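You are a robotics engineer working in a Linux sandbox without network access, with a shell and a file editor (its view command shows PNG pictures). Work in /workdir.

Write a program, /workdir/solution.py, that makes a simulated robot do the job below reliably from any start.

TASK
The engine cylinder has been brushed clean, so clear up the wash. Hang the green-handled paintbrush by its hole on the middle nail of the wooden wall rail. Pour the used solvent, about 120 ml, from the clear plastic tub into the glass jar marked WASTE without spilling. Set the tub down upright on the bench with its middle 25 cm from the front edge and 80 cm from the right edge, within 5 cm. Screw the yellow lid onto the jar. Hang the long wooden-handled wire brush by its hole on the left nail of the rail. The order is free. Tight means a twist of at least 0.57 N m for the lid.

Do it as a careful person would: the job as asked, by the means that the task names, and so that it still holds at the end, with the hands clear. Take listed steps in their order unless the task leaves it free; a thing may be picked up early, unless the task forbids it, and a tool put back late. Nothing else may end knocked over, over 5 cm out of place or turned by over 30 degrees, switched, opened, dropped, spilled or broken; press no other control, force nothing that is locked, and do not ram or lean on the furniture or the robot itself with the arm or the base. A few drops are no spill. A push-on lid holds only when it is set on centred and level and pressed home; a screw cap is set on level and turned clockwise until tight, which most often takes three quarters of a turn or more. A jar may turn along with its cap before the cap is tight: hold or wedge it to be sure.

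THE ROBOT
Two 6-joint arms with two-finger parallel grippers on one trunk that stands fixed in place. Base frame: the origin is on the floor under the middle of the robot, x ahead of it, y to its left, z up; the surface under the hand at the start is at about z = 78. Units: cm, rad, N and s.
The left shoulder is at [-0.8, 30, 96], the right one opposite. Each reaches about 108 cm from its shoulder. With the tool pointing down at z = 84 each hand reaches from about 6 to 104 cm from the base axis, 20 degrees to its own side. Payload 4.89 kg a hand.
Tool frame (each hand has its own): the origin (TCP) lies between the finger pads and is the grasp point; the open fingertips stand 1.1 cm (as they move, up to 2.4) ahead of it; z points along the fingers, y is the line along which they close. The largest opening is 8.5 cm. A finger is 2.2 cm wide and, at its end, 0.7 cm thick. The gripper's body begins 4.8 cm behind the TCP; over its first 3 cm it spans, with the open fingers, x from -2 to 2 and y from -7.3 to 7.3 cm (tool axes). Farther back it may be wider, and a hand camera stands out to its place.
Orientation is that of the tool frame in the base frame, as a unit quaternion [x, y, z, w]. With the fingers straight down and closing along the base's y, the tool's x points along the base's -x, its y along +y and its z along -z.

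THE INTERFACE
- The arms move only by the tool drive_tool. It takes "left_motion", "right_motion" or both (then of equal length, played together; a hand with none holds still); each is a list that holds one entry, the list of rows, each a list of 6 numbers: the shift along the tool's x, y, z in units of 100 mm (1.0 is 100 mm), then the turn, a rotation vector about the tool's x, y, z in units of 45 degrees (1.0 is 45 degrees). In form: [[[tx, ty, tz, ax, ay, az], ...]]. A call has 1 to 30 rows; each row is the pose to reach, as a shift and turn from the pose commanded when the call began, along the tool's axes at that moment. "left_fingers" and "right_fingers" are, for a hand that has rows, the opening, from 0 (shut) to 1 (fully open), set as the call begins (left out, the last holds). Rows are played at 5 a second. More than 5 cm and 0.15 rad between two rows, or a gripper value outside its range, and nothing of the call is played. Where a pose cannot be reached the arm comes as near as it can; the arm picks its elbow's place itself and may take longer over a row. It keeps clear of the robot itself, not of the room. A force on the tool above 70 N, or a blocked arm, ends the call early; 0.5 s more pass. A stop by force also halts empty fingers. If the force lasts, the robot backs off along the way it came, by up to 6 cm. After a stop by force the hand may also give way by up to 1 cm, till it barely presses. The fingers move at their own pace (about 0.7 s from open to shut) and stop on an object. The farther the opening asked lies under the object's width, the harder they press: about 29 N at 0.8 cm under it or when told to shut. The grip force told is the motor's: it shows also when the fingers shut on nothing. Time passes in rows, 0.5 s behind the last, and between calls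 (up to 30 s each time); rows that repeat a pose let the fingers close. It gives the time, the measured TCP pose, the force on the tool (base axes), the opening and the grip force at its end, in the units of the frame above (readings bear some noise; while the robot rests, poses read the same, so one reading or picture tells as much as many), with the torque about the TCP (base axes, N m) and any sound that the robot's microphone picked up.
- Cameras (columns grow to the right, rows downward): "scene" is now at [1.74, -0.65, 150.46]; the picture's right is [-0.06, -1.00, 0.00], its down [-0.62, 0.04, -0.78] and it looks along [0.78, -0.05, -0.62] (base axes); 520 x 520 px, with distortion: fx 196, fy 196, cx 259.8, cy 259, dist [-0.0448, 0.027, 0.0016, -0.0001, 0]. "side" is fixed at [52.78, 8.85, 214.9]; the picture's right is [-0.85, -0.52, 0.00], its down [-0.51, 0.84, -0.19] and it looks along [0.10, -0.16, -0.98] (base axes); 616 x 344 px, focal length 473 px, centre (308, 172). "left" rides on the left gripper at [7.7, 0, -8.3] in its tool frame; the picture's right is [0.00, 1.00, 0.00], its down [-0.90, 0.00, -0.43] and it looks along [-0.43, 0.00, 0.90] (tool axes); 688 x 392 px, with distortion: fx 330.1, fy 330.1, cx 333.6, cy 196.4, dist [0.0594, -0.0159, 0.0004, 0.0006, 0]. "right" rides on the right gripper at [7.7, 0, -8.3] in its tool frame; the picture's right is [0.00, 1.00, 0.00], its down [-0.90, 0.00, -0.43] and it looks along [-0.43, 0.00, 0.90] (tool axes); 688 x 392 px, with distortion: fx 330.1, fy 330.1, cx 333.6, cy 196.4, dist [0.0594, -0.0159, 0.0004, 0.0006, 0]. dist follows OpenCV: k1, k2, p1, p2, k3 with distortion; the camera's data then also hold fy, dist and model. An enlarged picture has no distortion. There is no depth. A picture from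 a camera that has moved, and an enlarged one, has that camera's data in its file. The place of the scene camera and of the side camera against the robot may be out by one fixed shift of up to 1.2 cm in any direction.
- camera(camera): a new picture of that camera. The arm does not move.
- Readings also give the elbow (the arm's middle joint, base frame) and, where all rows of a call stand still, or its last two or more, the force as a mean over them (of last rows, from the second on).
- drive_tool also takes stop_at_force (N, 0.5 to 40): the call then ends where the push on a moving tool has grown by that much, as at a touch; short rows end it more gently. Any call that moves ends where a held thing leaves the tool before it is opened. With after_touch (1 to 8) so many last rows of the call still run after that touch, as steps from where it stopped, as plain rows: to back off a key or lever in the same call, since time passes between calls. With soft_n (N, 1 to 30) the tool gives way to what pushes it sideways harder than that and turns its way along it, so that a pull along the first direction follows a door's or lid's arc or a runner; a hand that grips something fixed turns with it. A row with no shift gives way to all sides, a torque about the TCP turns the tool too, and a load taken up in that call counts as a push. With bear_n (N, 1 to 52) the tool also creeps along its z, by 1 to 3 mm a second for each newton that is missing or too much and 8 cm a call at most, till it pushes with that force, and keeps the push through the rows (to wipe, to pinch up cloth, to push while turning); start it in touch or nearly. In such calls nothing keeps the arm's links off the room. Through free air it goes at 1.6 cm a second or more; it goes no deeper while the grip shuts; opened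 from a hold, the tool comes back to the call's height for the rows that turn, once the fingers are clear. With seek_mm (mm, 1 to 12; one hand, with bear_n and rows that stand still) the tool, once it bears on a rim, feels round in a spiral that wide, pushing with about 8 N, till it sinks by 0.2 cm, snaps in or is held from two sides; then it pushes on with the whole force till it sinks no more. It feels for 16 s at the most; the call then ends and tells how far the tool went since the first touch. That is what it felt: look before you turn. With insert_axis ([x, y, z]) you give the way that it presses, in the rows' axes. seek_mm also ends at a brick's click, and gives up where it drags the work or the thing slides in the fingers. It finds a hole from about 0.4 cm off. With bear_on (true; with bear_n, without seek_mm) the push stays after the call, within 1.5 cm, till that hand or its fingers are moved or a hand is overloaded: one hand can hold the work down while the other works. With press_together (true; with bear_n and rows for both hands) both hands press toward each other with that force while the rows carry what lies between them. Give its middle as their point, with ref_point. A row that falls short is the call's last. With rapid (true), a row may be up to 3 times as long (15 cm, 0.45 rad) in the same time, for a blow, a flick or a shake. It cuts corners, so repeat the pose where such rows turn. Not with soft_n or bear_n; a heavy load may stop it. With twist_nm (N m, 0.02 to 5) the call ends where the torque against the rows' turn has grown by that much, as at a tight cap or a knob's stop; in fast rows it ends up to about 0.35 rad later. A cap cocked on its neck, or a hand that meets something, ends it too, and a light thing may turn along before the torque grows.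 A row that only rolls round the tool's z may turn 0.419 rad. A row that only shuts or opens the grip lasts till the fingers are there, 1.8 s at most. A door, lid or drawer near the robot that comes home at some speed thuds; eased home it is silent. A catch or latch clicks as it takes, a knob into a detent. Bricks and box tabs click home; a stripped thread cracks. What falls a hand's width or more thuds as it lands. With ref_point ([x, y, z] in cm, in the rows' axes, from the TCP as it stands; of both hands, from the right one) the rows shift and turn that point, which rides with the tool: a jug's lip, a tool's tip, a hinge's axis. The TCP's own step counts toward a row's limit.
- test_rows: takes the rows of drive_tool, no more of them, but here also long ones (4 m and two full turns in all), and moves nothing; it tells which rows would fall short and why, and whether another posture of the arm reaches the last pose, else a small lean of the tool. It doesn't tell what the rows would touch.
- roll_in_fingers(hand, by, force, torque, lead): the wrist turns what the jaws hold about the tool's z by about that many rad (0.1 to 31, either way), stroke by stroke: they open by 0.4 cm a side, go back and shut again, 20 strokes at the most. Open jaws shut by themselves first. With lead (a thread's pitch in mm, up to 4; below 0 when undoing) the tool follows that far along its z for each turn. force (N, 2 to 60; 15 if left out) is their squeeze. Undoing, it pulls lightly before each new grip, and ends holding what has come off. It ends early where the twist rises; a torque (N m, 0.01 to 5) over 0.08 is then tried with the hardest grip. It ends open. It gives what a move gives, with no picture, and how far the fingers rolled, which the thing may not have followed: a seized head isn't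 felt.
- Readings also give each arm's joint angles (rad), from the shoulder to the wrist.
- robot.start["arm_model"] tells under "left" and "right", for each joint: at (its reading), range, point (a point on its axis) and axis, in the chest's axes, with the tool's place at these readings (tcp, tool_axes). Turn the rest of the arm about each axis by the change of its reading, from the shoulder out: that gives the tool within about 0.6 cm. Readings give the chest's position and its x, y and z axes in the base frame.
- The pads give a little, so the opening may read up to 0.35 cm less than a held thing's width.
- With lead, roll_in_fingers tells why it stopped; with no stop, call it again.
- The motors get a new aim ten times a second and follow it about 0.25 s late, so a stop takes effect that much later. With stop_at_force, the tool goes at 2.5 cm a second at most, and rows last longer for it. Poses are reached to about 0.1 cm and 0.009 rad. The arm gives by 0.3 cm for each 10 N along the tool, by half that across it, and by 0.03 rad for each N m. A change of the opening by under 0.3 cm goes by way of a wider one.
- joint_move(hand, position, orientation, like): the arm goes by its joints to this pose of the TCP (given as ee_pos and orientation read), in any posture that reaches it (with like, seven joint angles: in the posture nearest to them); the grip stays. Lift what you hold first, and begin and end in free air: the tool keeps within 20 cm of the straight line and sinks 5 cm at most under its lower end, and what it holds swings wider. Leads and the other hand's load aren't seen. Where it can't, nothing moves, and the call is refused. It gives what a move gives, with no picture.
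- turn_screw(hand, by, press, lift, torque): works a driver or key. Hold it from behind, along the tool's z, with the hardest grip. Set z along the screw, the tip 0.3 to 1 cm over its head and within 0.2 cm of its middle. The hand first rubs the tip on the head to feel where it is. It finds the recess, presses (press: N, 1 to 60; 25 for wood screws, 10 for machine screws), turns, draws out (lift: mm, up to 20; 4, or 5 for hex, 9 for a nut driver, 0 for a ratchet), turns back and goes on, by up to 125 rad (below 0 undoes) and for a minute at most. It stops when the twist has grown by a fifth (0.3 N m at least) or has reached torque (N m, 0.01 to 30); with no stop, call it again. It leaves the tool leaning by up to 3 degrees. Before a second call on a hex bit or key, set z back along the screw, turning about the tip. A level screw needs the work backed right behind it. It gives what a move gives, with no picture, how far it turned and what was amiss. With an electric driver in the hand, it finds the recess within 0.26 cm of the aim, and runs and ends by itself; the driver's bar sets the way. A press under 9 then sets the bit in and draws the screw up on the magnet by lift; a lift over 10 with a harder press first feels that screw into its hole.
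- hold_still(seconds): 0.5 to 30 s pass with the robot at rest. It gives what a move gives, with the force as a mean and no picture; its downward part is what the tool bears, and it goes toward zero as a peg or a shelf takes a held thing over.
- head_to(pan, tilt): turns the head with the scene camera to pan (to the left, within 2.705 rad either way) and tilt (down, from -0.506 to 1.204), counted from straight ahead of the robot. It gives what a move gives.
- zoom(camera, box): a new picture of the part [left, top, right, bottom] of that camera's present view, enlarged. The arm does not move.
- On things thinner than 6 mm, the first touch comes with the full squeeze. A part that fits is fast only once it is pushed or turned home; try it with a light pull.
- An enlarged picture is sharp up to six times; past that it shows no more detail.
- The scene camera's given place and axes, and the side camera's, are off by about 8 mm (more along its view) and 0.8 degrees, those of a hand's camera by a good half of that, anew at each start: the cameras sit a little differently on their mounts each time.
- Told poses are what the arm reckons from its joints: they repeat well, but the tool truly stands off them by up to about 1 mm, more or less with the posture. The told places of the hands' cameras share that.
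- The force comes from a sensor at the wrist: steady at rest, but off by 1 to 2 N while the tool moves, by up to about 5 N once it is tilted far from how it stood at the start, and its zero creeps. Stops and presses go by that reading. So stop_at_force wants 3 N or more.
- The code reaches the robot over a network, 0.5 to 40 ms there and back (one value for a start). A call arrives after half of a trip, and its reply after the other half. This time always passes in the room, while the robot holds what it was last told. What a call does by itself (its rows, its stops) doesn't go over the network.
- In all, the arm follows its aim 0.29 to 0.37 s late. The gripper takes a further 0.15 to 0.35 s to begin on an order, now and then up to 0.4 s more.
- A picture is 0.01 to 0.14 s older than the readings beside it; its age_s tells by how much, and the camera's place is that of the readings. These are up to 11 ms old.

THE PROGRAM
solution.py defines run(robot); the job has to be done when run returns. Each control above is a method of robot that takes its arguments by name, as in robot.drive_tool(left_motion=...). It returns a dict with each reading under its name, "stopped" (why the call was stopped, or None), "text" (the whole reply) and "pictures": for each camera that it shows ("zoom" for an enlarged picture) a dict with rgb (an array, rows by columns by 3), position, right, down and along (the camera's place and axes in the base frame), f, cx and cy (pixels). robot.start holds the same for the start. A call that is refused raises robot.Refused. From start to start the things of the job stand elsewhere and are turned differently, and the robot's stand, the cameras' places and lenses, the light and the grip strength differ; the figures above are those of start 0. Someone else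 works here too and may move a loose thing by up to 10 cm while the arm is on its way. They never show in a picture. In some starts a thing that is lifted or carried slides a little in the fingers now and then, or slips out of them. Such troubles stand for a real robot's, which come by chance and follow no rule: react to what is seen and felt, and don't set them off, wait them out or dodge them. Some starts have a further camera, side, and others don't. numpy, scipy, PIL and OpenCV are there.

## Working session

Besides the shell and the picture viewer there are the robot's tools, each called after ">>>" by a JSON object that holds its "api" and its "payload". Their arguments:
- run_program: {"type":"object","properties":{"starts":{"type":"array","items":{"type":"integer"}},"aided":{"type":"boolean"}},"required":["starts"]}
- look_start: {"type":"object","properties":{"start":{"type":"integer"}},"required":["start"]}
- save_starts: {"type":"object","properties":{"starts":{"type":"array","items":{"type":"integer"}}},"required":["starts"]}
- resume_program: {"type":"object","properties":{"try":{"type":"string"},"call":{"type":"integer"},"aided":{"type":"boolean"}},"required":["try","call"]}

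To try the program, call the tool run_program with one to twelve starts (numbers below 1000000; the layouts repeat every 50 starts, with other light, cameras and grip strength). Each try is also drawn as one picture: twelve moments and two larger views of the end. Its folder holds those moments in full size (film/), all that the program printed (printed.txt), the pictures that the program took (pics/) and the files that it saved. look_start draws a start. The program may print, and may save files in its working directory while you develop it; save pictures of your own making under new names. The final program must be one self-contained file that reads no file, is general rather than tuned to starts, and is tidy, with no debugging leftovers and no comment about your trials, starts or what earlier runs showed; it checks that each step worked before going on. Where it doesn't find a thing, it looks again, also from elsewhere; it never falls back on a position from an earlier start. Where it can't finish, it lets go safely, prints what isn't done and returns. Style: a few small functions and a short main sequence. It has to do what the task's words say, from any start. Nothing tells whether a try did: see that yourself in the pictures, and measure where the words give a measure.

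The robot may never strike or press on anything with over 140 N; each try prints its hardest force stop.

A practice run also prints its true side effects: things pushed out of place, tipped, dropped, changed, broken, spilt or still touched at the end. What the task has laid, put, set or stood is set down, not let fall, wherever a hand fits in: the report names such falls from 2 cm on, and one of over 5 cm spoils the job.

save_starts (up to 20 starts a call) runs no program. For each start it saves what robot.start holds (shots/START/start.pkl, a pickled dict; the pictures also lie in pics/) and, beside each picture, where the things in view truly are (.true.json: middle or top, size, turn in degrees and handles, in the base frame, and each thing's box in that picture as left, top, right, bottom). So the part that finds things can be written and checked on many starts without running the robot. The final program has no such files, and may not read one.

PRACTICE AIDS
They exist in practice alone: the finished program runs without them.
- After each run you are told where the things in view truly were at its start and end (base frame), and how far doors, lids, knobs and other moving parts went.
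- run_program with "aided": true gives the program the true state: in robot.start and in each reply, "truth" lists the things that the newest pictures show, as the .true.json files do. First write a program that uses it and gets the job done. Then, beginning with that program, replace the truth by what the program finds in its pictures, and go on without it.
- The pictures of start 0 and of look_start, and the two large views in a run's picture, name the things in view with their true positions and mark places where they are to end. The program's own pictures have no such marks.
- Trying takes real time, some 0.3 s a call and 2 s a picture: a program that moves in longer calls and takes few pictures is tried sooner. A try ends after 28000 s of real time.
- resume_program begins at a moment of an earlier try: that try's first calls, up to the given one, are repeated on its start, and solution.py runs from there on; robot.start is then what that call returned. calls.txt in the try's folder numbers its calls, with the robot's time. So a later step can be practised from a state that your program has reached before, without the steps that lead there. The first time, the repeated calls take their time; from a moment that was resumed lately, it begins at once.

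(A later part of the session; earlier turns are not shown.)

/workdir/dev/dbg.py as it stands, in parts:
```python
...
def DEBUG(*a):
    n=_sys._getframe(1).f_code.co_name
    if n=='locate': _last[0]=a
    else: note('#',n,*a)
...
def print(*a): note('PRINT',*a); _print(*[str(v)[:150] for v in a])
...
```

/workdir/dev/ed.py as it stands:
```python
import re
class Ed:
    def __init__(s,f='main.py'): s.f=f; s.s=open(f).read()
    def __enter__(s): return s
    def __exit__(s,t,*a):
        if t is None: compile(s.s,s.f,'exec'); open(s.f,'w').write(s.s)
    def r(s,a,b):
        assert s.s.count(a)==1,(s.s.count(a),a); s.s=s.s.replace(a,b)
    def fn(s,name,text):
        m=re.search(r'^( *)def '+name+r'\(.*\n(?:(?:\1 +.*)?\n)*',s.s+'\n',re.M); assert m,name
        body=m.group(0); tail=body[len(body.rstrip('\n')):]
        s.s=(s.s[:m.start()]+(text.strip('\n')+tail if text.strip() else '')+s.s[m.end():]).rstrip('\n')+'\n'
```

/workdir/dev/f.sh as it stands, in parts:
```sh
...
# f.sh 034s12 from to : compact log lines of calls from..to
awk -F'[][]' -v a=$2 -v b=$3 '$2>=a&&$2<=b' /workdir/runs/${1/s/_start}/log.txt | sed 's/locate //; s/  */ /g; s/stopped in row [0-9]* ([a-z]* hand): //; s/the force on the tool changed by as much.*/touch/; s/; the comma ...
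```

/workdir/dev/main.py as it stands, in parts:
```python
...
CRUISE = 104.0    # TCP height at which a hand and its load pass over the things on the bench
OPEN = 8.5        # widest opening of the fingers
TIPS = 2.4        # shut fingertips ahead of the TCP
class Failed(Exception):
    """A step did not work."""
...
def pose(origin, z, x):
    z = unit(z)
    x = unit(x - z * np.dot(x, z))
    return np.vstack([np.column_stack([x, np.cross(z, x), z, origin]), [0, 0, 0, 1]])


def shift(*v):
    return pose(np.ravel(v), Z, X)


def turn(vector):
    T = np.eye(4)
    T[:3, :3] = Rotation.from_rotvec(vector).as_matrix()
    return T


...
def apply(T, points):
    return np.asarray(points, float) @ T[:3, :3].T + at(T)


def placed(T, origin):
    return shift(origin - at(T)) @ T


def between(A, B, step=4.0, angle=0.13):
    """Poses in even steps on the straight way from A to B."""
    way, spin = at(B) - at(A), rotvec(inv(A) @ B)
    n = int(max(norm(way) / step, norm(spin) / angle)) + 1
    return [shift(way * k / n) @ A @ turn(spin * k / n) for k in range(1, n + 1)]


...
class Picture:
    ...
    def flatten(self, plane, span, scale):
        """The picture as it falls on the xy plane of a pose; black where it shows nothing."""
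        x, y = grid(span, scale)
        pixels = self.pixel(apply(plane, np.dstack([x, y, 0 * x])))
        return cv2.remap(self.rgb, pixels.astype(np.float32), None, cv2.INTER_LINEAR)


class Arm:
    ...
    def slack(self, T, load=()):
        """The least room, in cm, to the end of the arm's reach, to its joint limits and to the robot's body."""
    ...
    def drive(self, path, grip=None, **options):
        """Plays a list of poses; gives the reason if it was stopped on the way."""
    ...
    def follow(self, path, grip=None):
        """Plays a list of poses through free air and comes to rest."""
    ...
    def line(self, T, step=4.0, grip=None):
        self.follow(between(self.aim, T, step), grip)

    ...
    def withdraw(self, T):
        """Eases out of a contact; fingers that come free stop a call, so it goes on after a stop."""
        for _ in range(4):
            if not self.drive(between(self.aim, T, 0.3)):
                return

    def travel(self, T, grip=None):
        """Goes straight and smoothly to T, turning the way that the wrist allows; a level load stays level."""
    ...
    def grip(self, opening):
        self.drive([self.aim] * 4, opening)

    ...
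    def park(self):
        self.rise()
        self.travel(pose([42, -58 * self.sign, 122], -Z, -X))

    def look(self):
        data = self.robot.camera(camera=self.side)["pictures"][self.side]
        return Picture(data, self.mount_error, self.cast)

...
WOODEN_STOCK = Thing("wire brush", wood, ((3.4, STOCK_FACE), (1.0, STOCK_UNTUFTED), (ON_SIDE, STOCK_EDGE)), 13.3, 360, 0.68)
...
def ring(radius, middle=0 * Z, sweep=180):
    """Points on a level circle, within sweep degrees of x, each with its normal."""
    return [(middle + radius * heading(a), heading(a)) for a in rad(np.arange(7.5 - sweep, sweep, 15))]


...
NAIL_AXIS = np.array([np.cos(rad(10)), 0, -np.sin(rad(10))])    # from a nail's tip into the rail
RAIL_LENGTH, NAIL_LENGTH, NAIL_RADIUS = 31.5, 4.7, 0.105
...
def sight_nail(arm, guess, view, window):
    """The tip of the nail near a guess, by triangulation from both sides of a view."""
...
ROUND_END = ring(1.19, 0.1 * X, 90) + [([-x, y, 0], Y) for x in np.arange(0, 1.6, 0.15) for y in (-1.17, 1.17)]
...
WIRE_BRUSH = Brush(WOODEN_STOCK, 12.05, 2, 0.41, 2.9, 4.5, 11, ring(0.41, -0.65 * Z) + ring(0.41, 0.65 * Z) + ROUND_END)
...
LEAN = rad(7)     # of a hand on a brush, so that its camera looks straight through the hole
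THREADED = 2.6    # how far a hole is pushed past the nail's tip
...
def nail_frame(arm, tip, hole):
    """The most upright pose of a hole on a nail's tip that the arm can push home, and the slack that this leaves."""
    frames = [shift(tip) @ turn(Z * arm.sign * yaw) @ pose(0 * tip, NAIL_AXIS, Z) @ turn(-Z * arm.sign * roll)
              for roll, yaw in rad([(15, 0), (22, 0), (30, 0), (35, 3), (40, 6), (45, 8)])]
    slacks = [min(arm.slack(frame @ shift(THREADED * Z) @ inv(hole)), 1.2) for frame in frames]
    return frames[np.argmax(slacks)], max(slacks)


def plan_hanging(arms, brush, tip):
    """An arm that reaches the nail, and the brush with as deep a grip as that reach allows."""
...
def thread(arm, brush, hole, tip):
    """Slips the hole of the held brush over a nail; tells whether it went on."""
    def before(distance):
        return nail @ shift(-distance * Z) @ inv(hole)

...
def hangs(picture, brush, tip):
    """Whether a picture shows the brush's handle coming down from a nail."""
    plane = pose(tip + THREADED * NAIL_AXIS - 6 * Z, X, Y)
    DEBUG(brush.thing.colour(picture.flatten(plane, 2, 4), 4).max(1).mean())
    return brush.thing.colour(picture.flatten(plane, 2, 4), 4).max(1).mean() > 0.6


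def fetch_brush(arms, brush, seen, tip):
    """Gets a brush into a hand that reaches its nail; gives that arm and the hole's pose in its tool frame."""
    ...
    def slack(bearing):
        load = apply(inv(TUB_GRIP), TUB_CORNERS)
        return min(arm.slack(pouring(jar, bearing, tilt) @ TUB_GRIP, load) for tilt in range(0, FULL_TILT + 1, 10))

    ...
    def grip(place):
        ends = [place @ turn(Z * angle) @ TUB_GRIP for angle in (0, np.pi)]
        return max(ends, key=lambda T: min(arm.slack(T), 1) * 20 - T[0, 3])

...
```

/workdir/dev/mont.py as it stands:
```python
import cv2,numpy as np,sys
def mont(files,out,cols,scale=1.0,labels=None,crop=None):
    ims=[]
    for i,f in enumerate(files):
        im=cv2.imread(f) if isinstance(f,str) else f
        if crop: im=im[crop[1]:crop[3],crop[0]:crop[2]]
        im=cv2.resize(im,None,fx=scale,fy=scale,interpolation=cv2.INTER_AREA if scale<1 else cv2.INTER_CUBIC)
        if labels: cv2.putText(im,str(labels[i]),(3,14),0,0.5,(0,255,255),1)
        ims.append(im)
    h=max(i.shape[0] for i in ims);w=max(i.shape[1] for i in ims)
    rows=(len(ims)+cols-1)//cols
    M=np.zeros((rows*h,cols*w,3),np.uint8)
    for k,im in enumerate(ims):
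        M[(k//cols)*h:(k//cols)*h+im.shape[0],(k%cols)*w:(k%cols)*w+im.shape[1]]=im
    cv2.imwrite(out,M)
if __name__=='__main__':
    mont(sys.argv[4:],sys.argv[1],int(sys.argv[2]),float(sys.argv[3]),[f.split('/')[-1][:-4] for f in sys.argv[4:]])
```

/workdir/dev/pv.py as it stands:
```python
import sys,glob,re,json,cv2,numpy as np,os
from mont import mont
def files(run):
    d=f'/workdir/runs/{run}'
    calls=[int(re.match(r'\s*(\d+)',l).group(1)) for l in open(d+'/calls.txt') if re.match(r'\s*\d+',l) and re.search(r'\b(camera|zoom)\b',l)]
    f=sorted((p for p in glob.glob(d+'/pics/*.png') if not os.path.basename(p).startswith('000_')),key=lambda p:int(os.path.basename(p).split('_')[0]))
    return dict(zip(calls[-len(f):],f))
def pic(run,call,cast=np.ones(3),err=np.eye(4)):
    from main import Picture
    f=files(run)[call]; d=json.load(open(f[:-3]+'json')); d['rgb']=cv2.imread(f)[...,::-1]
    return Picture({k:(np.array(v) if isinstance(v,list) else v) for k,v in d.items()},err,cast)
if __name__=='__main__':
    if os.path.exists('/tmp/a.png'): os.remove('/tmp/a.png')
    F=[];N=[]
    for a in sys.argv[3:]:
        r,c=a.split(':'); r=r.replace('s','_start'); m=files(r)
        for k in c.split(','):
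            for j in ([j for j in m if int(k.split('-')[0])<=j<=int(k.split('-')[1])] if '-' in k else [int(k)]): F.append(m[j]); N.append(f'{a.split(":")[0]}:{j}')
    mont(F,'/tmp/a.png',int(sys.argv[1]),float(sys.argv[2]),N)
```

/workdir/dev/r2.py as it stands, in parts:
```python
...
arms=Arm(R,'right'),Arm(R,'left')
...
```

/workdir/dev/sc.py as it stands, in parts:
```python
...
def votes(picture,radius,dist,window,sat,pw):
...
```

View /tmp/a.png

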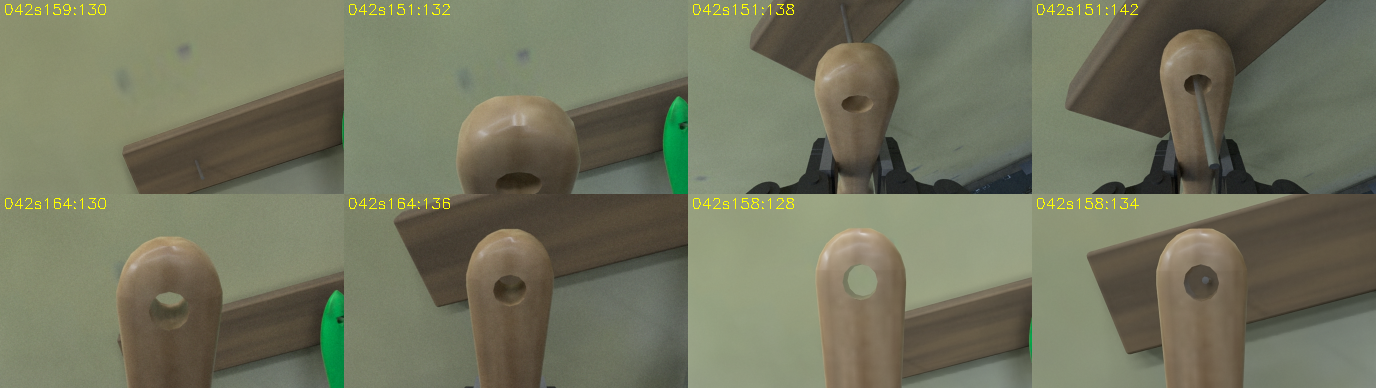

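```bash
cd /workdir/dev; cp main.py main_v3.py; python3 - <<'E'
from ed import Ed
with Ed() as e:
    e.r('''# hole, waist: the x of these on the brush; bore: the hole's radius; sink: how far the fingertips go under the outline;
# nail: the y of its nail from the rail's middle; edges: those to be seen round the hole
Brush = namedtuple("Brush", "thing hole waist bore sink opening nail edges")''',
'''# hole, waist: the x of these on the brush; shank: from the fingers to the hole; bore: the hole's radius;
# sink: how far the fingertips go under the outline; nail: its y from the rail's middle; edges: those round the hole
Brush = namedtuple("Brush", "thing hole waist shank bore sink opening nail edges")''')
    e.r('4.05, -2.45, 0.27,','4.05, -2.45, 6.5, 0.27,')
    e.r('''WIRE_BRUSH = Brush(WOODEN_STOCK, 12.05, 2, 0.41, 2.9, 4.5, 11, ring(0.41, -0.65 * Z) + ring(0.41, 0.65 * Z) + ROUND_END)
SHANK = 6.5       # from the fingers to the hole
''','''WIRE_BRUSH = Brush(WOODEN_STOCK, 12.05, 2, 7.6, 0.41, 2.9, 4.5, 11,
                   ring(0.41, -0.65 * Z) + ring(0.41, 0.65 * Z) + ROUND_END)
''')
    e.r('brush.hole - SHANK','brush.hole - brush.shank')
    e.r('-SHANK * X','-brush.shank * X')
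    e.r('shift(SHANK, 0, -0.3)','shift(brush.shank, 0, -0.3)')
    e.r('''    DEBUG(votes[k, row, column] / len(points), sizes[k])
''','''    DEBUG(votes[k, row, column] / len(points), sizes[k])
    if votes.max() < 0.15 * len(points):
        raise Failed("the hole or the nail is not to be made out")
''')
    e.fn('hangs','''def hangs(picture, brush, tip):
    """Whether a picture shows the brush's handle coming down from a nail."""
    below = picture.flatten(pose(tip + THREADED * NAIL_AXIS - 7 * Z, X, Y), 4, 4)[10:23]
    DEBUG(brush.thing.colour(below, 4).max(1).mean())
    return brush.thing.colour(below, 4).max(1).mean() > 0.6
''')
    e.fn('hang','''def hang_on(arms, seen, brush, tip):
    arm, hole = fetch_brush(arms, brush, seen, tip)
    arm.travel(placed(arm.aim, [62, tip[1] - 15 * arm.sign, CRUISE + 14]))
    if not any(thread(arm, brush, hole, tip) for _ in range(2)):
        raise Failed("the hole did not go over the nail")
    for opening in (3.5, 5, 6.5, OPEN):
        arm.grip(opening)
    arm.taken_at = None
    arm.withdraw(shift(-3 * X) @ arm.aim)
    arm.line(arm.aim @ shift(-15 * Z), 1)
    if not hangs(arm.look(), brush, tip):
        raise Failed("it is not seen hanging on the nail")
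    arm.park()


def hang(arms, seen, brush):
    guess = seen["rail"] + brush.nail * Y - NAIL_LENGTH * NAIL_AXIS
    scout, view = arms[int(guess[1] > 0)], pose(guess, NAIL_AXIS, -Z) @ shift(-4, 0, -18)
    scout.travel(view @ shift(8 * X))
    tip = None if hangs(scout.look(), brush, guess) else sight_nail(scout, guess, view, 3.5)
    scout.park()
    if tip is not None:
        hang_on(arms, seen, brush, tip)
    del seen[brush.thing]
''')
E
grep -n SHANK main.py; cat main.py dbg.py > ../solution.py; python3 -m py_compile ../solution.py; cat r2.py | head -30
```

```text
import builtins; builtins.DEBUG=lambda *a:None
from main import *
import pickle
class R: start=pickle.load(open('../shots/0/start.pkl','rb'))
arms=Arm(R,'right'),Arm(R,'left')
if __name__=='__main__':
  for arm,tip in ((arms[1],[102.3,4,130.8]),(arms[0],[102.3,3,130.8]),(arms[1],[97.3,4,130.8])):
    tip=np.array(tip); print(arm.side,tip)
    for sink in (0.35,2.2,2.9):
        hole=pose([6.5,0,2.9-sink],[-0.122,0,1],X)
        print(' sink',sink)
        for yaw in (0,5,10,15):
            print('   yaw',yaw,*['%5.1f'%arm.slack(shift(tip)@turn(Z*arm.sign*rad(yaw))@pose(0*tip,NAIL_AXIS,Z)@turn(-Z*arm.sign*rad(roll))@shift(THREADED*Z)@inv(hole)) for roll in (15,30,45,55,65,75,90)])
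```

```bash
cd /workdir/dev; python3 - <<'E'
from r2 import *
for dx,dy in((0,0),(0,-5),(0,5),(5,15),(5,5),(5,0),(5,-5),(-5,0)):
    tip=np.array([97.3+dx,9+dy,130.8])
    a,b=plan_hanging(arms,WIRE_BRUSH,tip)
    hole = shift((TIPS - b.sink) * Z) @ turn(-Y * LEAN) @ shift(b.shank, 0, -0.3)
    f,s=nail_frame(a,tip,hole)
    sl=[]
    for g in (tip,tip-11*Y):
        v=pose(g, NAIL_AXIS, -Z) @ shift(-4, 0, -18); sc=arms[int(g[1]>0)]
        sl+= [round(sc.slack(v),1),round(sc.slack(v@shift(8*X)),1)]
    print(dx,dy,a.side,round(b.sink,2),round(np.degrees(np.arccos(f[2,0]))),round(s,1),sl)
E
```

```text
0 0 left 2.9 18 1.2 [np.float64(10.0), np.float64(9.9), np.float64(8.9), np.float64(8.8)]
0 -5 left 2.9 18 1.2 [np.float64(9.2), np.float64(9.1), np.float64(9.7), np.float64(9.6)]
0 5 left 2.9 18 1.2 [np.float64(10.8), np.float64(10.7), np.float64(9.1), np.float64(9.0)]
5 15 left 2.9 18 1.2 [np.float64(12.5), np.float64(12.5), np.float64(10.8), np.float64(10.8)]
5 5 left 2.9 18 1.2 [np.float64(11.0), np.float64(10.9), np.float64(7.7), np.float64(9.3)]
5 0 left 2.9 24 1.2 [np.float64(10.2), np.float64(10.2), np.float64(7.2), np.float64(9.2)]
5 -5 left 2.17 41 0.9 [np.float64(8.2), np.float64(9.4), np.float64(9.6), np.float64(9.9)]
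-5 0 left 2.9 18 1.2 [np.float64(9.6), np.float64(9.6), np.float64(8.6), np.float64(8.4)]
```

>>> {"api": "run_program", "payload": {"starts": [151,152,99,113], "aided": true}}

```text
start 151: the program ran to its end; ended at 619 s after 289 calls; force stops 0; side effects: none; picture: runs/043_start151/film.png
truly, at the start (base frame, cm): pale bristled brush middle [79.3, -22.4, 84.1], turned 54.0 degrees; middle nail top [99.5, -2.0, 130.4], turned -90.0 degrees; wash tub middle [84.7, -22.8, 80.7], turned -144.0 degrees; waste jar middle [61.9, -41.3, 84.9], turned -126.0 degrees; wash bench top [62.2, 0.0, 78.0], turned -90.0 degrees; wire brush middle [46.5, 30.4, 80.0], turned -3.0 degrees; left nail top [99.5, 9.0, 130.4], turned -90.0 degrees
truly, at the end (base frame, cm): pale bristled brush middle [99.6, -2.0, 122.8], turned -168.0 degrees; middle nail top [99.5, -2.0, 130.4], turned -90.0 degrees; wash tub middle [46.9, 0.1, 80.7], turned 180.0 degrees; waste jar middle [62.0, -41.2, 84.9], turned -130.0 degrees; wash bench top [62.2, 0.0, 78.0], turned -90.0 degrees; wire brush middle [99.9, 9.1, 117.7], turned 177.0 degrees; left nail top [99.5, 9.0, 130.4], turned -90.0 degrees; lid middle [62.0, -41.2, 91.4], turned -13.0 degrees; vice jaw middle [21.9, -69.0, 85.0], slid to 0.0 (shut 0.0, open 8.0)
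truly, parts that move: parts scale tare button slides from 0 (shut) to 2 (open) mm: -0 at the start, -0 to -0 on the way, -0 at the end; vice jaw slides from 0 (shut) to 80 (open) mm: 0 at the start, 0 to 0 on the way, 0 at the end; top spares chest drawer slides from 0 (shut) to 315 (open) mm: 0 at the start, 0 to 0 on the way, 0 at the end; second spares chest drawer slides from 0 (shut) to 315 (open) mm: 0 at the start, 0 to 0 on the way, 0 at the end
The wash is cleared up.

start 152: the program ran to its end; ended at 1523 s after 629 calls; force stops 0; side effects: none; picture: runs/043_start152/film.png
truly, at the start (base frame, cm): pale bristled brush middle [79.3, -22.4, 84.1], turned 54.0 degrees; middle nail top [99.5, -2.0, 130.4], turned -90.0 degrees; wash tub middle [84.7, -22.8, 80.7], turned -144.0 degrees; waste jar middle [55.8, -24.9, 84.9], turned 161.0 degrees; wash bench top [62.2, 0.0, 78.0], turned -90.0 degrees; wire brush middle [36.8, 20.7, 80.0], turned -33.0 degrees; left nail top [99.5, 9.0, 130.4], turned -90.0 degrees
truly, at the end (base frame, cm): pale bristled brush middle [98.8, -1.9, 122.9], turned 165.0 degrees; middle nail top [99.5, -2.0, 130.4], turned -90.0 degrees; wash tub middle [47.4, 0.0, 80.7], turned -150.0 degrees; waste jar middle [55.7, -24.8, 84.9], turned 162.0 degrees; wash bench top [62.2, 0.0, 78.0], turned -90.0 degrees; wire brush middle [51.3, 20.6, 79.8], turned 20.0 degrees; left nail top [99.5, 9.0, 130.4], turned -90.0 degrees; vice jaw middle [21.9, -69.0, 85.0], slid to 0.0 (shut 0.0, open 8.0)
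truly, parts that move: parts scale tare button slides from 0 (shut) to 2 (open) mm: -0 at the start, -0 to -0 on the way, -0 at the end; vice jaw slides from 0 (shut) to 80 (open) mm: 0 at the start, 0 to 0 on the way, 0 at the end; top spares chest drawer slides from 0 (shut) to 315 (open) mm: 0 at the start, 0 to 0 on the way, 0 at the end; second spares chest drawer slides from 0 (shut) to 315 (open) mm: 0 at the start, 0 to 0 on the way, 0 at the end
Trouble with the wire brush: the hole or the nail is not to be made out
Trouble with the wire brush: the hole or the nail is not to be made out
Trouble with the wire brush: the hole or the nail is not to be made out
Trouble with the wire brush: the hole did not go over the nail
Could not clear the left hand: the left arm did not get through (stopped in row 19 (left hand): the held thing left the tool; the commanded pose is no
Trouble with the wire brush: the left arm did not get through (stopped in row 9 (left hand): the held thing left the tool; the commanded pose is now t
Trouble with the wire brush: the fingers met something on their way down
Trouble with the wire brush: the left arm did not get through (stopped in row 16 (left hand): the held thing left the tool; the commanded pose is now 
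Trouble with the wire brush: the left arm did not get through (stopped in row 10 (left hand): the held thing left the tool; the commanded pose is now 
Trouble with the wire brush: the hole or the nail is not to be made out
Trouble with the wire brush: the left arm did not get through (stopped in row 16 (left hand): the held thing left the tool; the commanded pose is now 
Not done: hanging the wire brush

start 99: the program ran to its end; ended at 699 s after 310 calls; force stops 0; side effects: none; picture: runs/043_start99/film.png
truly, at the start (base frame, cm): pale bristled brush middle [84.3, -17.4, 84.1], turned 54.0 degrees; middle nail top [104.5, 3.0, 130.4], turned -90.0 degrees; wash tub middle [89.7, -17.8, 80.7], turned -144.0 degrees; waste jar middle [57.3, -36.6, 84.9], turned -12.0 degrees; wash bench top [67.3, 5.0, 78.0], turned -90.0 degrees; wire brush middle [51.0, 26.9, 80.0], turned -155.0 degrees; left nail top [104.5, 14.0, 130.4], turned -90.0 degrees
truly, at the end (base frame, cm): pale bristled brush middle [104.8, 3.1, 122.7], turned 167.0 degrees; middle nail top [104.5, 3.0, 130.4], turned -90.0 degrees; wash tub middle [52.0, 5.2, 80.7], turned -180.0 degrees; waste jar middle [57.2, -36.6, 84.9], turned -22.0 degrees; wash bench top [67.3, 5.0, 78.0], turned -90.0 degrees; wire brush middle [105.1, 14.0, 117.7], turned -178.0 degrees; left nail top [104.5, 14.0, 130.4], turned -90.0 degrees; lid middle [57.2, -36.6, 91.4], turned -20.0 degrees; vice jaw middle [26.9, -64.0, 85.0], slid to 0.0 (shut 0.0, open 8.0)
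truly, parts that move: vice jaw slides from 0 (shut) to 80 (open) mm: 0 at the start, 0 to 0 on the way, 0 at the end; parts scale tare button slides from 0 (shut) to 2 (open) mm: -0 at the start, -0 to -0 on the way, -0 at the end; top spares chest drawer slides from 0 (shut) to 315 (open) mm: 0 at the start, 0 to 0 on the way, 0 at the end; vice screw bar turns from 0 (shut) to 200 (open) degrees: 0 at the start, 0 to 0 on the way, 0 at the end
The wash is cleared up.

start 113: the program ran to its end; ended at 601 s after 274 calls; force stops 0; side effects: none; picture: runs/043_start113/film.png
truly, at the start (base frame, cm): pale bristled brush middle [84.3, -27.4, 84.1], turned 54.0 degrees; middle nail top [104.5, -7.0, 130.4], turned -90.0 degrees; wash tub middle [89.7, -27.8, 80.7], turned -144.0 degrees; waste jar middle [60.0, -25.5, 84.9], turned -174.0 degrees; wash bench top [67.3, -5.0, 78.0], turned -90.0 degrees; wire brush middle [61.9, 25.5, 80.0], turned 86.0 degrees; left nail top [104.5, 4.0, 130.4], turned -90.0 degrees
truly, at the end (base frame, cm): pale bristled brush middle [104.5, -7.1, 122.8], turned -167.0 degrees; middle nail top [104.5, -7.0, 130.4], turned -90.0 degrees; wash tub middle [51.9, -4.8, 80.7], turned 180.0 degrees; waste jar middle [60.1, -25.4, 84.9], turned 180.0 degrees; wash bench top [67.3, -5.0, 78.0], turned -90.0 degrees; wire brush middle [105.1, 3.8, 117.7], turned 177.0 degrees; left nail top [104.5, 4.0, 130.4], turned -90.0 degrees; vice jaw middle [27.0, -74.0, 85.0], slid to 0.0 (shut 0.0, open 8.0)
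truly, parts that move: parts scale tare button slides from 0 (shut) to 2 (open) mm: -0 at the start, -0 to -0 on the way, -0 at the end; vice jaw slides from 0 (shut) to 80 (open) mm: 0 at the start, 0 to 0 on the way, 0 at the end
The wash is cleared up.
```

```bash
cd /workdir/dev; for s in 151 99 113; do grep -E '# (thread|hangs)' ../runs/043_start$s/log.txt | tail -3 | cut -c1-100; done; awk '/STEP the wire/,/STEP the tub/' ../runs/043_start152/log.txt | grep -E '~ wire|PRINT|# thread|locate wire|gap [12]\.[0-9]* [12][0-9].*!!' | sed 's/locate //; s/  */ /g; s/stopped in row [0-9]* ([a-z]* hand): //; s/; the commanded.*//; s/(.inhand., array(/h/; s/))$//; s/,//g; s/wire brush //; s/PRINT Trouble with the wire brush/!/' | grep -v ' c 0' | cut -c1-80
```

```text
[111] # hangs 0.17
[142] # thread [ 2.49 -0.01 -0.43] [7.39 0.15 0.09] [-0.07 -6.99  1.13]
[149] # hangs 1.00
[124] # hangs 0.02
[158] # thread [ 2.6   0.11 -0.45] [7.36 0.14 0.09] [-0.06 -7.05  1.05]
[165] # hangs 1.00
[108] # hangs 0.00
[139] # thread [ 2.32  0.04 -0.47] [7.53 0.06 1.21] [-0.04 -9.59  0.47]
[146] # hangs 1.00
[124] ~ [36.7 21.0 82.1] -32.00 9 h[-4.79 -0.01 1.18]
[125] ~ [35.6 21.7 99.9] -32.00 35 h[-3.7  0.  3.66]
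[126] ~ [64.7 22.3 113.8] -32.00 35 h[-3.65 -0.04 3.69]
[127] ~ [72.5 19.1 122.1] 67.00 61 h[-3.63 0.03 3.69]
[128] ~ [76.9 11.8 123.8] 27.00 114 h[-3.66 0.02 3.62]
[129] ~ [90.6 11.9 127.4] 27.00 114 h[-3.6  -0.03 3.67]
[130] !: the hole or the nail is not to be made out
[132] ~ [75.6 11.9 127.4] 27.00 114 h[-3.67 -0.02 3.65]
[134] ~ [51.9 20.9 112.6] 33.00 17 h[-3.62 0.05 3.63]
[135] ~ [35.4 21.6 100.0] -32.00 36 h[-3.62 0.03 3.64]
[136] ~ [35.8 21.5 86.3] -32.00 30 h[-3.9  -0.01 3.19]
[137] ~ [36.8 20.9 81.4] -32.00 6 h[-4.8 -0.  0.9]
[138] ~ [36.9 20.8 80.0] -32.00 3 h[-4.86 -0.02 -0.07]
[138] . l 30 t 346.10 [32.83 23.4 80.54] F [0.8 -0.4 0.5] Mz 0.00 gap 2.00 21.00
[160] ~ [36.8 21.0 82.1] -32.00 9 h[-4.83 -0.06 1.24]
[161] ~ [35.6 21.8 99.7] -32.00 36 h[-3.66 0.03 3.85]
[162] ~ [64.8 22.4 113.6] -32.00 36 h[-3.69 0.06 3.87]
[163] ~ [72.7 19.1 121.9] 67.00 61 h[-3.6  0.03 3.96]
[164] ~ [77.1 11.8 123.8] 26.00 115 h[-3.6  -0.  3.91]
[165] ~ [90.7 11.9 127.4] 26.00 115 h[-3.65 -0.04 3.89]
[166] !: the hole or the nail is not to be made out
[168] ~ [75.7 11.8 127.5] 26.00 114 h[-3.62 -0.02 3.88]
[170] ~ [52.1 21.0 112.5] 32.00 17 h[-3.69 0.03 3.85]
[171] ~ [35.5 21.7 99.8] -32.00 36 h[-3.58 -0.02 3.89]
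[172] ~ [36.0 21.5 86.2] -32.00 29 h[-4.04 -0.02 3.27]
[173] ~ [36.9 21.0 81.3] -32.00 6 h[-4.8  0.  1.07]
[174] ~ [37.0 20.9 80.0] -32.00 4 h[-4.88 -0.03 -0.06]
[174] . l 30 t 457.90 [32.92 23.52 80.54] F [0.1 -0.1 0.8] Mz 0.01 gap 2.00 21.7
[196] ~ [37.0 21.1 82.1] -32.00 9 h[-4.72 -0.01 1.25]
[197] ~ [35.6 22.0 99.6] -32.00 38 h[-3.37 -0.  3.98]
[198] ~ [64.5 22.6 113.5] -32.00 38 h[-3.41 0.05 4.01]
[199] ~ [72.7 18.9 121.9] 65.00 62 h[-3.38 0.02 4.05]
[200] ~ [77.2 11.8 124.0] 23.00 117 h[-3.4  -0.03 4.01]
[201] ~ [90.8 11.9 127.4] 26.00 115 h[-3.56 0.01 3.85]
[202] !: the hole or the nail is not to be made out
[204] ~ [75.8 11.9 127.4] 26.00 115 h[-3.6  -0.04 3.84]
[206] ~ [52.2 20.9 112.4] 32.00 17 h[-3.54 0.  3.87]
[207] ~ [35.7 21.8 99.9] -32.00 36 h[-3.5  0.01 3.83]
[208] ~ [36.1 21.6 86.2] -32.00 29 h[-3.91 -0.02 3.27]
[209] ~ [37.1 21.0 81.4] -32.00 6 h[-4.77 -0.01 0.94]
[210] ~ [37.2 21.0 80.0] -32.00 4 h[-4.8  0.01 -0.03]
[210] . l 30 t 569.00 [33.17 23.54 80.56] F [-0.1 0.3 1.2] Mz -0.01 gap 2.00 20.
[232] ~ [37.2 21.1 82.0] -32.00 9 h[-4.78 -0.01 1.24]
[233] ~ [35.1 22.5 97.0] -32.00 43 h[-2.83 0.02 6.63]
[234] ~ [63.8 23.0 110.9] -32.00 44 h[-2.84 0.04 6.7 ]
[235] ~ [76.0 15.4 119.7] 27.00 78 h[0.13 0.01 7.94]
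[236] ~ [79.4 11.7 124.0] 22.00 118 h[-3.15 -0.01 6.28]
[237] ~ [93.0 11.6 127.7] 22.00 117 h[-3.26 0.07 6.31]
[239] ~ [96.6 14.6 121.5] 55.00 99 h[-4.24 0.04 4.94]
[241] ~ [96.3 8.9 120.0] 56.00 99 h[-4.21 0.  4.92]
[243] ~ [99.4 11.8 120.1] 59.00 98 h[-4.32 -0.01 4.92]
[246] . l 7 t 662.50 [95.19 10.79 124.23] F [0.6 2.9 -2.5] Mz -0.41 gap 2.04 20.
[247] . l 14 t 663.50 [95.19 10.79 124.26] F [0.7 2.7 -2.5] Mz -0.40 gap 2.04 20
[248] # thread [-0.49 -0.08 0.46] [ 6.92 -0.05 0.53] [ 0.04 -11.44 -0.38]
[249] ~ [98.7 11.8 120.2] 48.00 101 h[-4.58 -0.01 4.57]
[250] ~ [77.4 12.0 123.1] 60.00 97 h[-4.47 -0.02 4.53]
[251] ~ [91.2 12.0 126.6] 60.00 97 h[-4.54 0.04 4.48]
[253] ~ [96.9 14.7 121.4] 39.00 105 h[-4.53 0.01 4.53]
[255] ~ [96.7 8.9 119.9] 39.00 105 h[-4.48 -0.04 4.54]
[257] ~ [99.2 11.9 119.8] 55.00 99 h[-4.71 0.03 3.86]
[261] . l 6 t 687.90 [95.49 10.96 123.58] F [1.1 3.3 -4.3] Mz -0.45 gap 2.04 20.
[262] . l 14 t 689.10 [95.75 11.01 123.52] F [2.1 3.2 -5.1] Mz -0.34 gap 2.04 20
[263] # thread [-0.11 0.11 -0.11] [ 7.16 -0.06 2.22] [ 0.09 -22.98 -0.46]
[264] ~ [98.3 11.7 120.4] 45.00 103 h[-4.81 0.08 3.5 ]
[264] !: the hole did not go over the nail
[266] ~ [83.4 11.7 120.4] 46.00 103 h[-4.85 -0.01 3.55]
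[268] ~ [55.7 21.5 110.3] 40.00 30 h[-4.72 0.1  4.05]
[269] ~ [43.2 33.7 82.0] -158.00 59
[269] PRINT Could not clear the left hand: the left arm did not get through (the
[270] ~ [40.6 42.4 79.4] 172.00 83
[297] ~ [40.6 42.3 82.5] 173.00 85 h[-2.61 -0.9  1.93]
[298] ~ [42.5 39.1 79.4] 177.00 83
[298] !: the left arm did not get through (the held thing left the tool
[319] ~ [37.8 36.5 79.4] 177.00 83
[320] !: the fingers met something on their way down
[346] ~ [37.7 36.5 82.4] 176.00 85 h[-2.6  0.93 1.95]
[347] ~ [37.6 36.6 102.0] 176.00 85 h[-2.52 0.89 1.97]
[348] ~ [41.2 25.9 102.9] 41.00 112 h[-2.5  0.96 2. ]
[349] ~ [40.3 22.8 80.0] 20.00 0
[349] !: the left arm did not get through (the held thing left the tool
[376] ~ [40.1 22.7 82.1] 20.00 9 h[-4.65 0.04 1.27]
[377] ~ [37.6 21.8 80.0] 20.00 0
[377] !: the left arm did not get through (the held thing left the tool
[402] ~ [37.4 21.7 82.1] 20.00 9 h[-4.62 -0.02 1.25]
[403] ~ [35.9 21.3 100.1] 20.00 34 h[-3.53 0.05 3.46]
[404] ~ [64.8 25.4 114.4] 20.00 34 h[-3.59 0.04 3.52]
[405] ~ [73.7 15.7 122.6] 68.00 92 h[-3.52 0.05 3.56]
[406] ~ [76.5 11.8 124.2] 27.00 114 h[-3.58 0.04 3.57]
[407] ~ [90.3 11.9 127.7] 27.00 114 h[-3.58 0.03 3.51]
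[408] !: the hole or the nail is not to be made out
[410] ~ [75.3 11.8 127.6] 27.00 114 h[-3.54 -0.  3.47]
[412] ~ [41.1 20.7 103.4] 32.00 25 h[-3.56 -0.04 3.53]
[413] ~ [36.3 20.9 99.7] 20.00 34 h[-3.56 -0.06 3.48]
[414] ~ [36.5 21.3 86.3] 20.00 30 h[-3.78 -0.01 3.24]
[415] ~ [37.4 21.8 81.4] 20.00 6 h[-4.6  0.03 0.94]
[416] ~ [37.6 21.8 80.0] 20.00 3 h[-4.66 -0.01 0.02]
[416] . l 30 t 1090.70 [33.25 20.23 80.54] F [0.8 0.8 1.1] Mz 0.00 gap 2.00 21.6
[438] ~ [37.5 21.8 82.1] 20.00 9 h[-4.66 0.03 1.24]
[439] ~ [35.7 21.2 99.8] 20.00 37 h[-3.23 0.  3.86]
[440] ~ [51.3 20.6 79.8] 20.00 178
[440] !: the left arm did not get through (the held thing left the tool
```

```bash
cd /workdir/dev; python3 - <<'E'
from r2 import *
for dx,dy in((0,0),(0,-5),(0,5),(5,15),(5,5),(5,0),(5,-5)):
    tip=np.array([97.3+dx,9+dy,130.8])
    a,b=plan_hanging(arms,WIRE_BRUSH,tip)
    hole = shift((TIPS - b.sink) * Z) @ turn(-Y * LEAN) @ shift(b.shank, 0, -0.3)
    f,s=nail_frame(a,tip,hole)
    for back in (3,4):
        Ts=[f@shift(-back*Z)@turn(Y*rad(k)) for k in range(0,33,4)]
        print(dx,dy,back,*['%.1f/%.1f'%(apply(T,[-24.5,0,3.7])[0]-tip[0],a.slack(T@inv(hole))) for T in Ts[2:]])
E
python3 -c "
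import json,glob
for f in sorted(glob.glob('/workdir/shots/0/pics/*.true.json'))[:4]:
    d=json.load(open(f)); d=d if isinstance(d,list) else d.get('things',d)
    for t in d:
        if any(k in t['name'] for k in ('rail','wall','wire','spray','nail')): print({k:v for k,v in t.items() if k!='box'})
"; python3 pv.py 3 0.6 043s151:111,149 043s113:108
```

```text
0 0 3 0.0/3.6 1.7/3.8 3.4/3.9 5.1/4.0 6.7/4.1 8.3/3.3 9.8/1.8
0 0 4 -1.0/3.6 0.8/3.8 2.4/4.0 4.1/4.1 5.7/4.1 7.3/4.1 8.8/2.7
0 -5 3 0.0/3.7 1.7/4.0 3.4/4.2 5.1/4.0 6.7/2.7 8.3/1.3 9.8/-0.2
0 -5 4 -1.0/3.7 0.8/4.0 2.4/4.3 4.1/4.4 5.7/3.5 7.3/2.2 8.8/0.7
0 5 3 0.0/3.5 1.7/3.6 3.4/3.7 5.1/3.7 6.7/3.6 8.3/3.6 9.8/3.4
0 5 4 -1.0/3.5 0.8/3.6 2.4/3.7 4.1/3.7 5.7/3.6 7.3/3.6 8.8/3.5
5 15 3 0.0/3.3 1.7/3.2 3.4/3.0 5.1/2.9 6.7/2.7 8.3/2.4 9.8/0.8
5 15 4 -1.0/3.3 0.8/3.2 2.4/3.0 4.1/2.9 5.7/2.7 7.3/2.4 8.8/1.8
5 5 3 0.0/3.5 1.7/3.6 3.4/3.6 5.1/3.1 6.7/1.7 8.3/0.2 9.8/-1.4
5 5 4 -1.0/3.5 0.8/3.6 2.4/3.6 4.1/3.6 5.7/2.7 7.3/1.2 8.8/-0.5
5 0 3 0.2/5.1 1.9/4.3 3.6/3.3 5.2/2.1 6.8/0.8 8.4/-0.6 9.9/-2.2
5 0 4 -0.8/5.9 0.9/5.1 2.6/4.2 4.2/3.0 5.8/1.7 7.4/0.3 8.9/-1.2
5 -5 3 2.4/4.8 4.1/4.1 5.7/3.1 7.3/2.0 8.8/0.7 10.2/-0.8 11.6/-2.4
5 -5 4 1.5/5.7 3.1/5.0 4.7/4.1 6.3/2.9 7.8/1.6 9.3/0.2 10.6/-1.5
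{'name': 'middle nail', 'top': [99.5, -7.0, 130.4], 'size': [1.2, 4.4], 'yaw': -90.0}
{'name': 'wire brush', 'centre': [67.6, 16.3, 80.0], 'size': [26.6, 3.0, 4.0], 'yaw': 94.0, 'tilt': 0, 'foot_top_z': [78.0, 82.0], 'handles': [[68.1, 8.7, 81.3]]}
{'name': 'left nail', 'top': [99.5, 4.0, 130.4], 'size': [1.2, 4.4], 'yaw': -90.0}
{'name': 'middle nail', 'top': [99.5, -7.0, 130.4], 'size': [1.2, 4.4], 'yaw': -90.0}
{'name': 'wire brush', 'centre': [67.6, 16.3, 80.0], 'size': [26.6, 3.0, 4.0], 'yaw': 94.0, 'tilt': 0, 'foot_top_z': [78.0, 82.0], 'handles': [[68.1, 8.7, 81.3]]}
{'name': 'left nail', 'top': [99.5, 4.0, 130.4], 'size': [1.2, 4.4], 'yaw': -90.0}
{'name': 'middle nail', 'top': [99.5, -7.0, 130.4], 'size': [1.2, 4.4], 'yaw': -90.0}
{'name': 'wire brush', 'centre': [67.6, 16.3, 80.0], 'size': [26.6, 3.0, 4.0], 'yaw': 94.0, 'tilt': 0, 'foot_top_z': [78.0, 82.0], 'handles': [[68.1, 8.7, 81.3]]}
{'name': 'left nail', 'top': [99.5, 4.0, 130.4], 'size': [1.2, 4.4], 'yaw': -90.0}
{'name': 'middle nail', 'top': [99.5, -7.0, 130.4], 'size': [1.2, 4.4], 'yaw': -90.0}
{'name': 'wire brush', 'centre': [67.6, 16.3, 80.0], 'size': [26.6, 3.0, 4.0], 'yaw': 94.0, 'tilt': 0, 'foot_top_z': [78.0, 82.0], 'handles': [[68.1, 8.7, 81.3]]}
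{'name': 'left nail', 'top': [99.5, 4.0, 130.4], 'size': [1.2, 4.4], 'yaw': -90.0}
```

View /tmp/a.png

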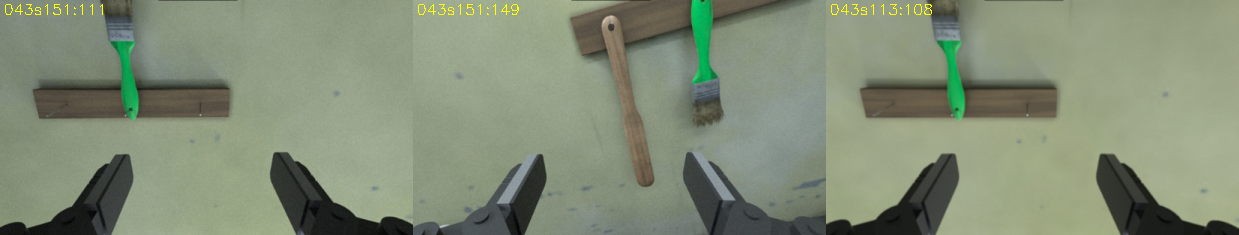

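```bash
cd /workdir/dev; python3 - <<'E'
from ed import Ed
with Ed() as e:
    e.fn('hangs','''def hangs(picture, brush, tip):
    """Whether a picture shows the brush's handle coming down from a nail."""
    below = picture.flatten(pose(tip + THREADED * NAIL_AXIS - 7 * Z, X, Y), 4, 4)[10:23]
    profile = brush.thing.colour(below, 4).mean(0)
    DEBUG(profile.max(), np.median(profile))
    return profile.max() - np.median(profile) > 0.5
''')
    e.r('''# hole, waist: the x of these on the brush; shank: from the fingers to the hole; bore: the hole's radius;
# sink: how far the fingertips go under the outline; nail: its y from the rail's middle; edges: those round the hole
Brush = namedtuple("Brush", "thing hole waist shank bore sink opening nail edges")''',
'''# hole, waist: the x of these on the brush; shank, lever: from the hole to the fingers, and to the point it swings about;
# bore: the hole's radius; sink: how far the fingertips go under the outline; nail: its y from the rail's middle;
# edges: those to be seen round the hole
Brush = namedtuple("Brush", "thing hole waist shank lever bore sink opening nail edges")''')
    e.r('4.05, -2.45, 6.5, 0.27,','4.05, -2.45, 6.5, 6.5, 0.27,')
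    e.r('12.05, 2, 7.6, 0.41,','12.05, 2, 7.6, 24.5, 0.41,')
    e.r('apply(hole, -brush.shank * X) * Z','apply(hole, -brush.lever * X)')
    e.r('''RAIL_LENGTH, NAIL_LENGTH, NAIL_RADIUS = 31.5, 4.7, 0.105''','''RAIL_LENGTH, NAIL_LENGTH, NAIL_RADIUS, TIP_TO_WALL = 31.5, 4.7, 0.105, 6.4''')
    e.r('''def thread(arm, brush, hole, tip):''','''def straighten(arm, hole, nail):
    """Swings the wire brush's heavy end up to the wall, which eases it back if it has drooped in the fingers."""
    swing = [nail @ shift(-4 * Z) @ turn(Y * angle) for angle in rad(np.arange(-10, 40, 1.5))]
    path = [T @ inv(hole) for T in swing
            if apply(T, [-WIRE_BRUSH.lever, 0, 3.7])[0] < nail[0, 3] + TIP_TO_WALL and arm.slack(T @ inv(hole)) > 0.3]
    arm.travel(shift(-8 * X) @ path[0])
    arm.follow(between(arm.aim, path[0], 1) + path)


def thread(arm, brush, hole, tip):''')
    e.r('''    arm.travel(before(24))
''','''    arm.travel(before(24))
    if brush.thing is WOODEN_STOCK:
        straighten(arm, hole, nail)
''')
E
cat rs.sh; ./rs.sh 043s152 'the wire brush' "attempt('the wire brush',hang,arms,seen,WIRE_BRUSH)"
```

```text
#!/bin/bash
# rs.sh 033s5 'the lid' 'python statements using arms, seen'
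st=$(grep -m1 " $2|" /workdir/runs/${1/s/_start}/state.txt)
cd /workdir/dev
{ cat main.py; printf 'def run(robot):\n    arms,seen=restore(robot,%s)\n' "${st#*|}"; echo "$3" | sed 's/^/    /'; echo '    for a in arms[::-1]: recover(a)'; cat dbg.py; } > ../solution.py
echo "step began at call ${st%% *}"
step began at call 106
```

```bash
cd /workdir/dev; python3 - <<'E'
from ed import Ed
with Ed() as e:
    e.r("    arm.follow(between(arm.aim, path[0], 1) + path)\n","    arm.drive(between(arm.aim, path[0], 1) + path, stop_at_force=8)\n")
E
./rs.sh 043s152 'the wire brush' "attempt('the wire brush',hang,arms,seen,WIRE_BRUSH)"
cat > wb.sh <<'E'
#!/bin/bash
awk '/STEP the wire/,/STEP the tub/' /workdir/runs/${1/s/_start}/log.txt | grep -E '~ wire|PRINT|# thread|# hangs|!! .' | sed 's/locate //; s/  */ /g; s/stopped in row [0-9]* ([a-z]* hand): //; s/the force on the tool changed by as much.*/touch/; s/; the commanded.*//; s/(.inhand., array(/h/; s/))$//; s/,//g; s/wire brush //; s/PRINT Trouble with the wire brush/!/; s/ t [0-9.]*//; s/ Mz [-0-9.]*//' | cut -c1-100
E
chmod +x wb.sh
```

```text
step began at call 106
```

>>> {"api": "resume_program", "payload": {"try": "043_start152", "call": 106, "aided": true}}

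```text
start 152: the program ran to its end; ended at 376 s after 50 calls; force stops 0; side effects: none; picture: runs/044_start152/film.png
truly, at the start (base frame, cm): pale bristled brush middle [79.3, -22.4, 84.1], turned 54.0 degrees; middle nail top [99.5, -2.0, 130.4], turned -90.0 degrees; wash tub middle [84.7, -22.8, 80.7], turned -144.0 degrees; waste jar middle [55.8, -24.9, 84.9], turned 161.0 degrees; wash bench top [62.2, 0.0, 78.0], turned -90.0 degrees; wire brush middle [36.8, 20.7, 80.0], turned -33.0 degrees; left nail top [99.5, 9.0, 130.4], turned -90.0 degrees
truly, at the end (base frame, cm): pale bristled brush middle [98.8, -1.9, 122.9], turned 165.0 degrees; middle nail top [99.5, -2.0, 130.4], turned -90.0 degrees; wash tub middle [84.7, -22.8, 80.7], turned -144.0 degrees; waste jar middle [55.8, -24.9, 84.9], turned 161.0 degrees; wash bench top [62.2, 0.0, 78.0], turned -90.0 degrees; wire brush middle [100.0, 9.0, 117.7], turned -177.0 degrees; left nail top [99.5, 9.0, 130.4], turned -90.0 degrees; vice jaw middle [21.9, -69.0, 85.0], slid to 0.0 (shut 0.0, open 8.0)
truly, parts that move: parts scale tare button slides from 0 (shut) to 2 (open) mm: -0 at the start, -0 to -0 on the way, -0 at the end; vice jaw slides from 0 (shut) to 80 (open) mm: 0 at the start, 0 to 0 on the way, 0 at the end; top spares chest drawer slides from 0 (shut) to 315 (open) mm: 0 at the start, 0 to 0 on the way, 0 at the end
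```

```bash
cd /workdir/dev; ./wb.sh 044s152 | head -90
```

```text
[5] # hangs 0.00 0.00
[21] ~ [36.7 20.9 82.1] -32.00 9 h[-4.74 0.01 1.19]
[22] ~ [35.5 21.6 99.9] -32.00 35 h[-3.67 0.01 3.65]
[23] ~ [64.6 22.3 113.9] -32.00 35 h[-3.67 -0.03 3.67]
[24] ~ [72.3 19.1 122.2] 67.00 61 h[-3.63 0.02 3.65]
[25] ~ [76.7 11.8 123.9] 26.00 114 h[-3.63 -0.03 3.66]
[26] ~ [86.5 12.0 120.1] 41.00 105 h[-3.64 -0.01 3.73]
[27] ~ [97.8 11.8 120.2] 40.00 105 h[-4.82 0.  0.88]
[29] ~ [87.1 12.2 126.4] 124.00 80 h[-4.9  0.  0.31]
[31] ~ [92.0 15.1 120.5] 121.00 81 h[-4.83 -0.04 0.29]
[33] ~ [91.8 9.3 119.0] 121.00 81 h[-4.85 -0.01 0.32]
[35] ~ [94.8 12.1 119.1] 121.00 81 h[-4.89 0.01 0.31]
[37] ~ [96.8 12.2 118.8] 121.00 81 h[-4.83 -0.03 0.37]
[38] ~ [99.4 12.1 118.3] 121.00 81 h[-4.83 0.05 0.35]
[39] # thread [ 2.53 -0. -0.56] [ 7.47 -0.08 0.45] [ 0.01 -7.78 -0.2 ]
[40] ~ [99.5 11.0 117.8] 133.00 82 h[-5.03 1.24 0.5 ]
[41] ~ [99.7 10.0 117.7] 150.00 83 h[-4.86 2.23 0.74]
[42] ~ [100.0 9.0 117.7] -177.00 84 h[-4.6  3.18 1.07]
[46] # hangs 1.00 0.00
```

```bash
cd /workdir/dev; cat main.py dbg.py > ../solution.py; python3 -m py_compile ../solution.py; cp main.py main_v4.py
```

```text
(no output)
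```

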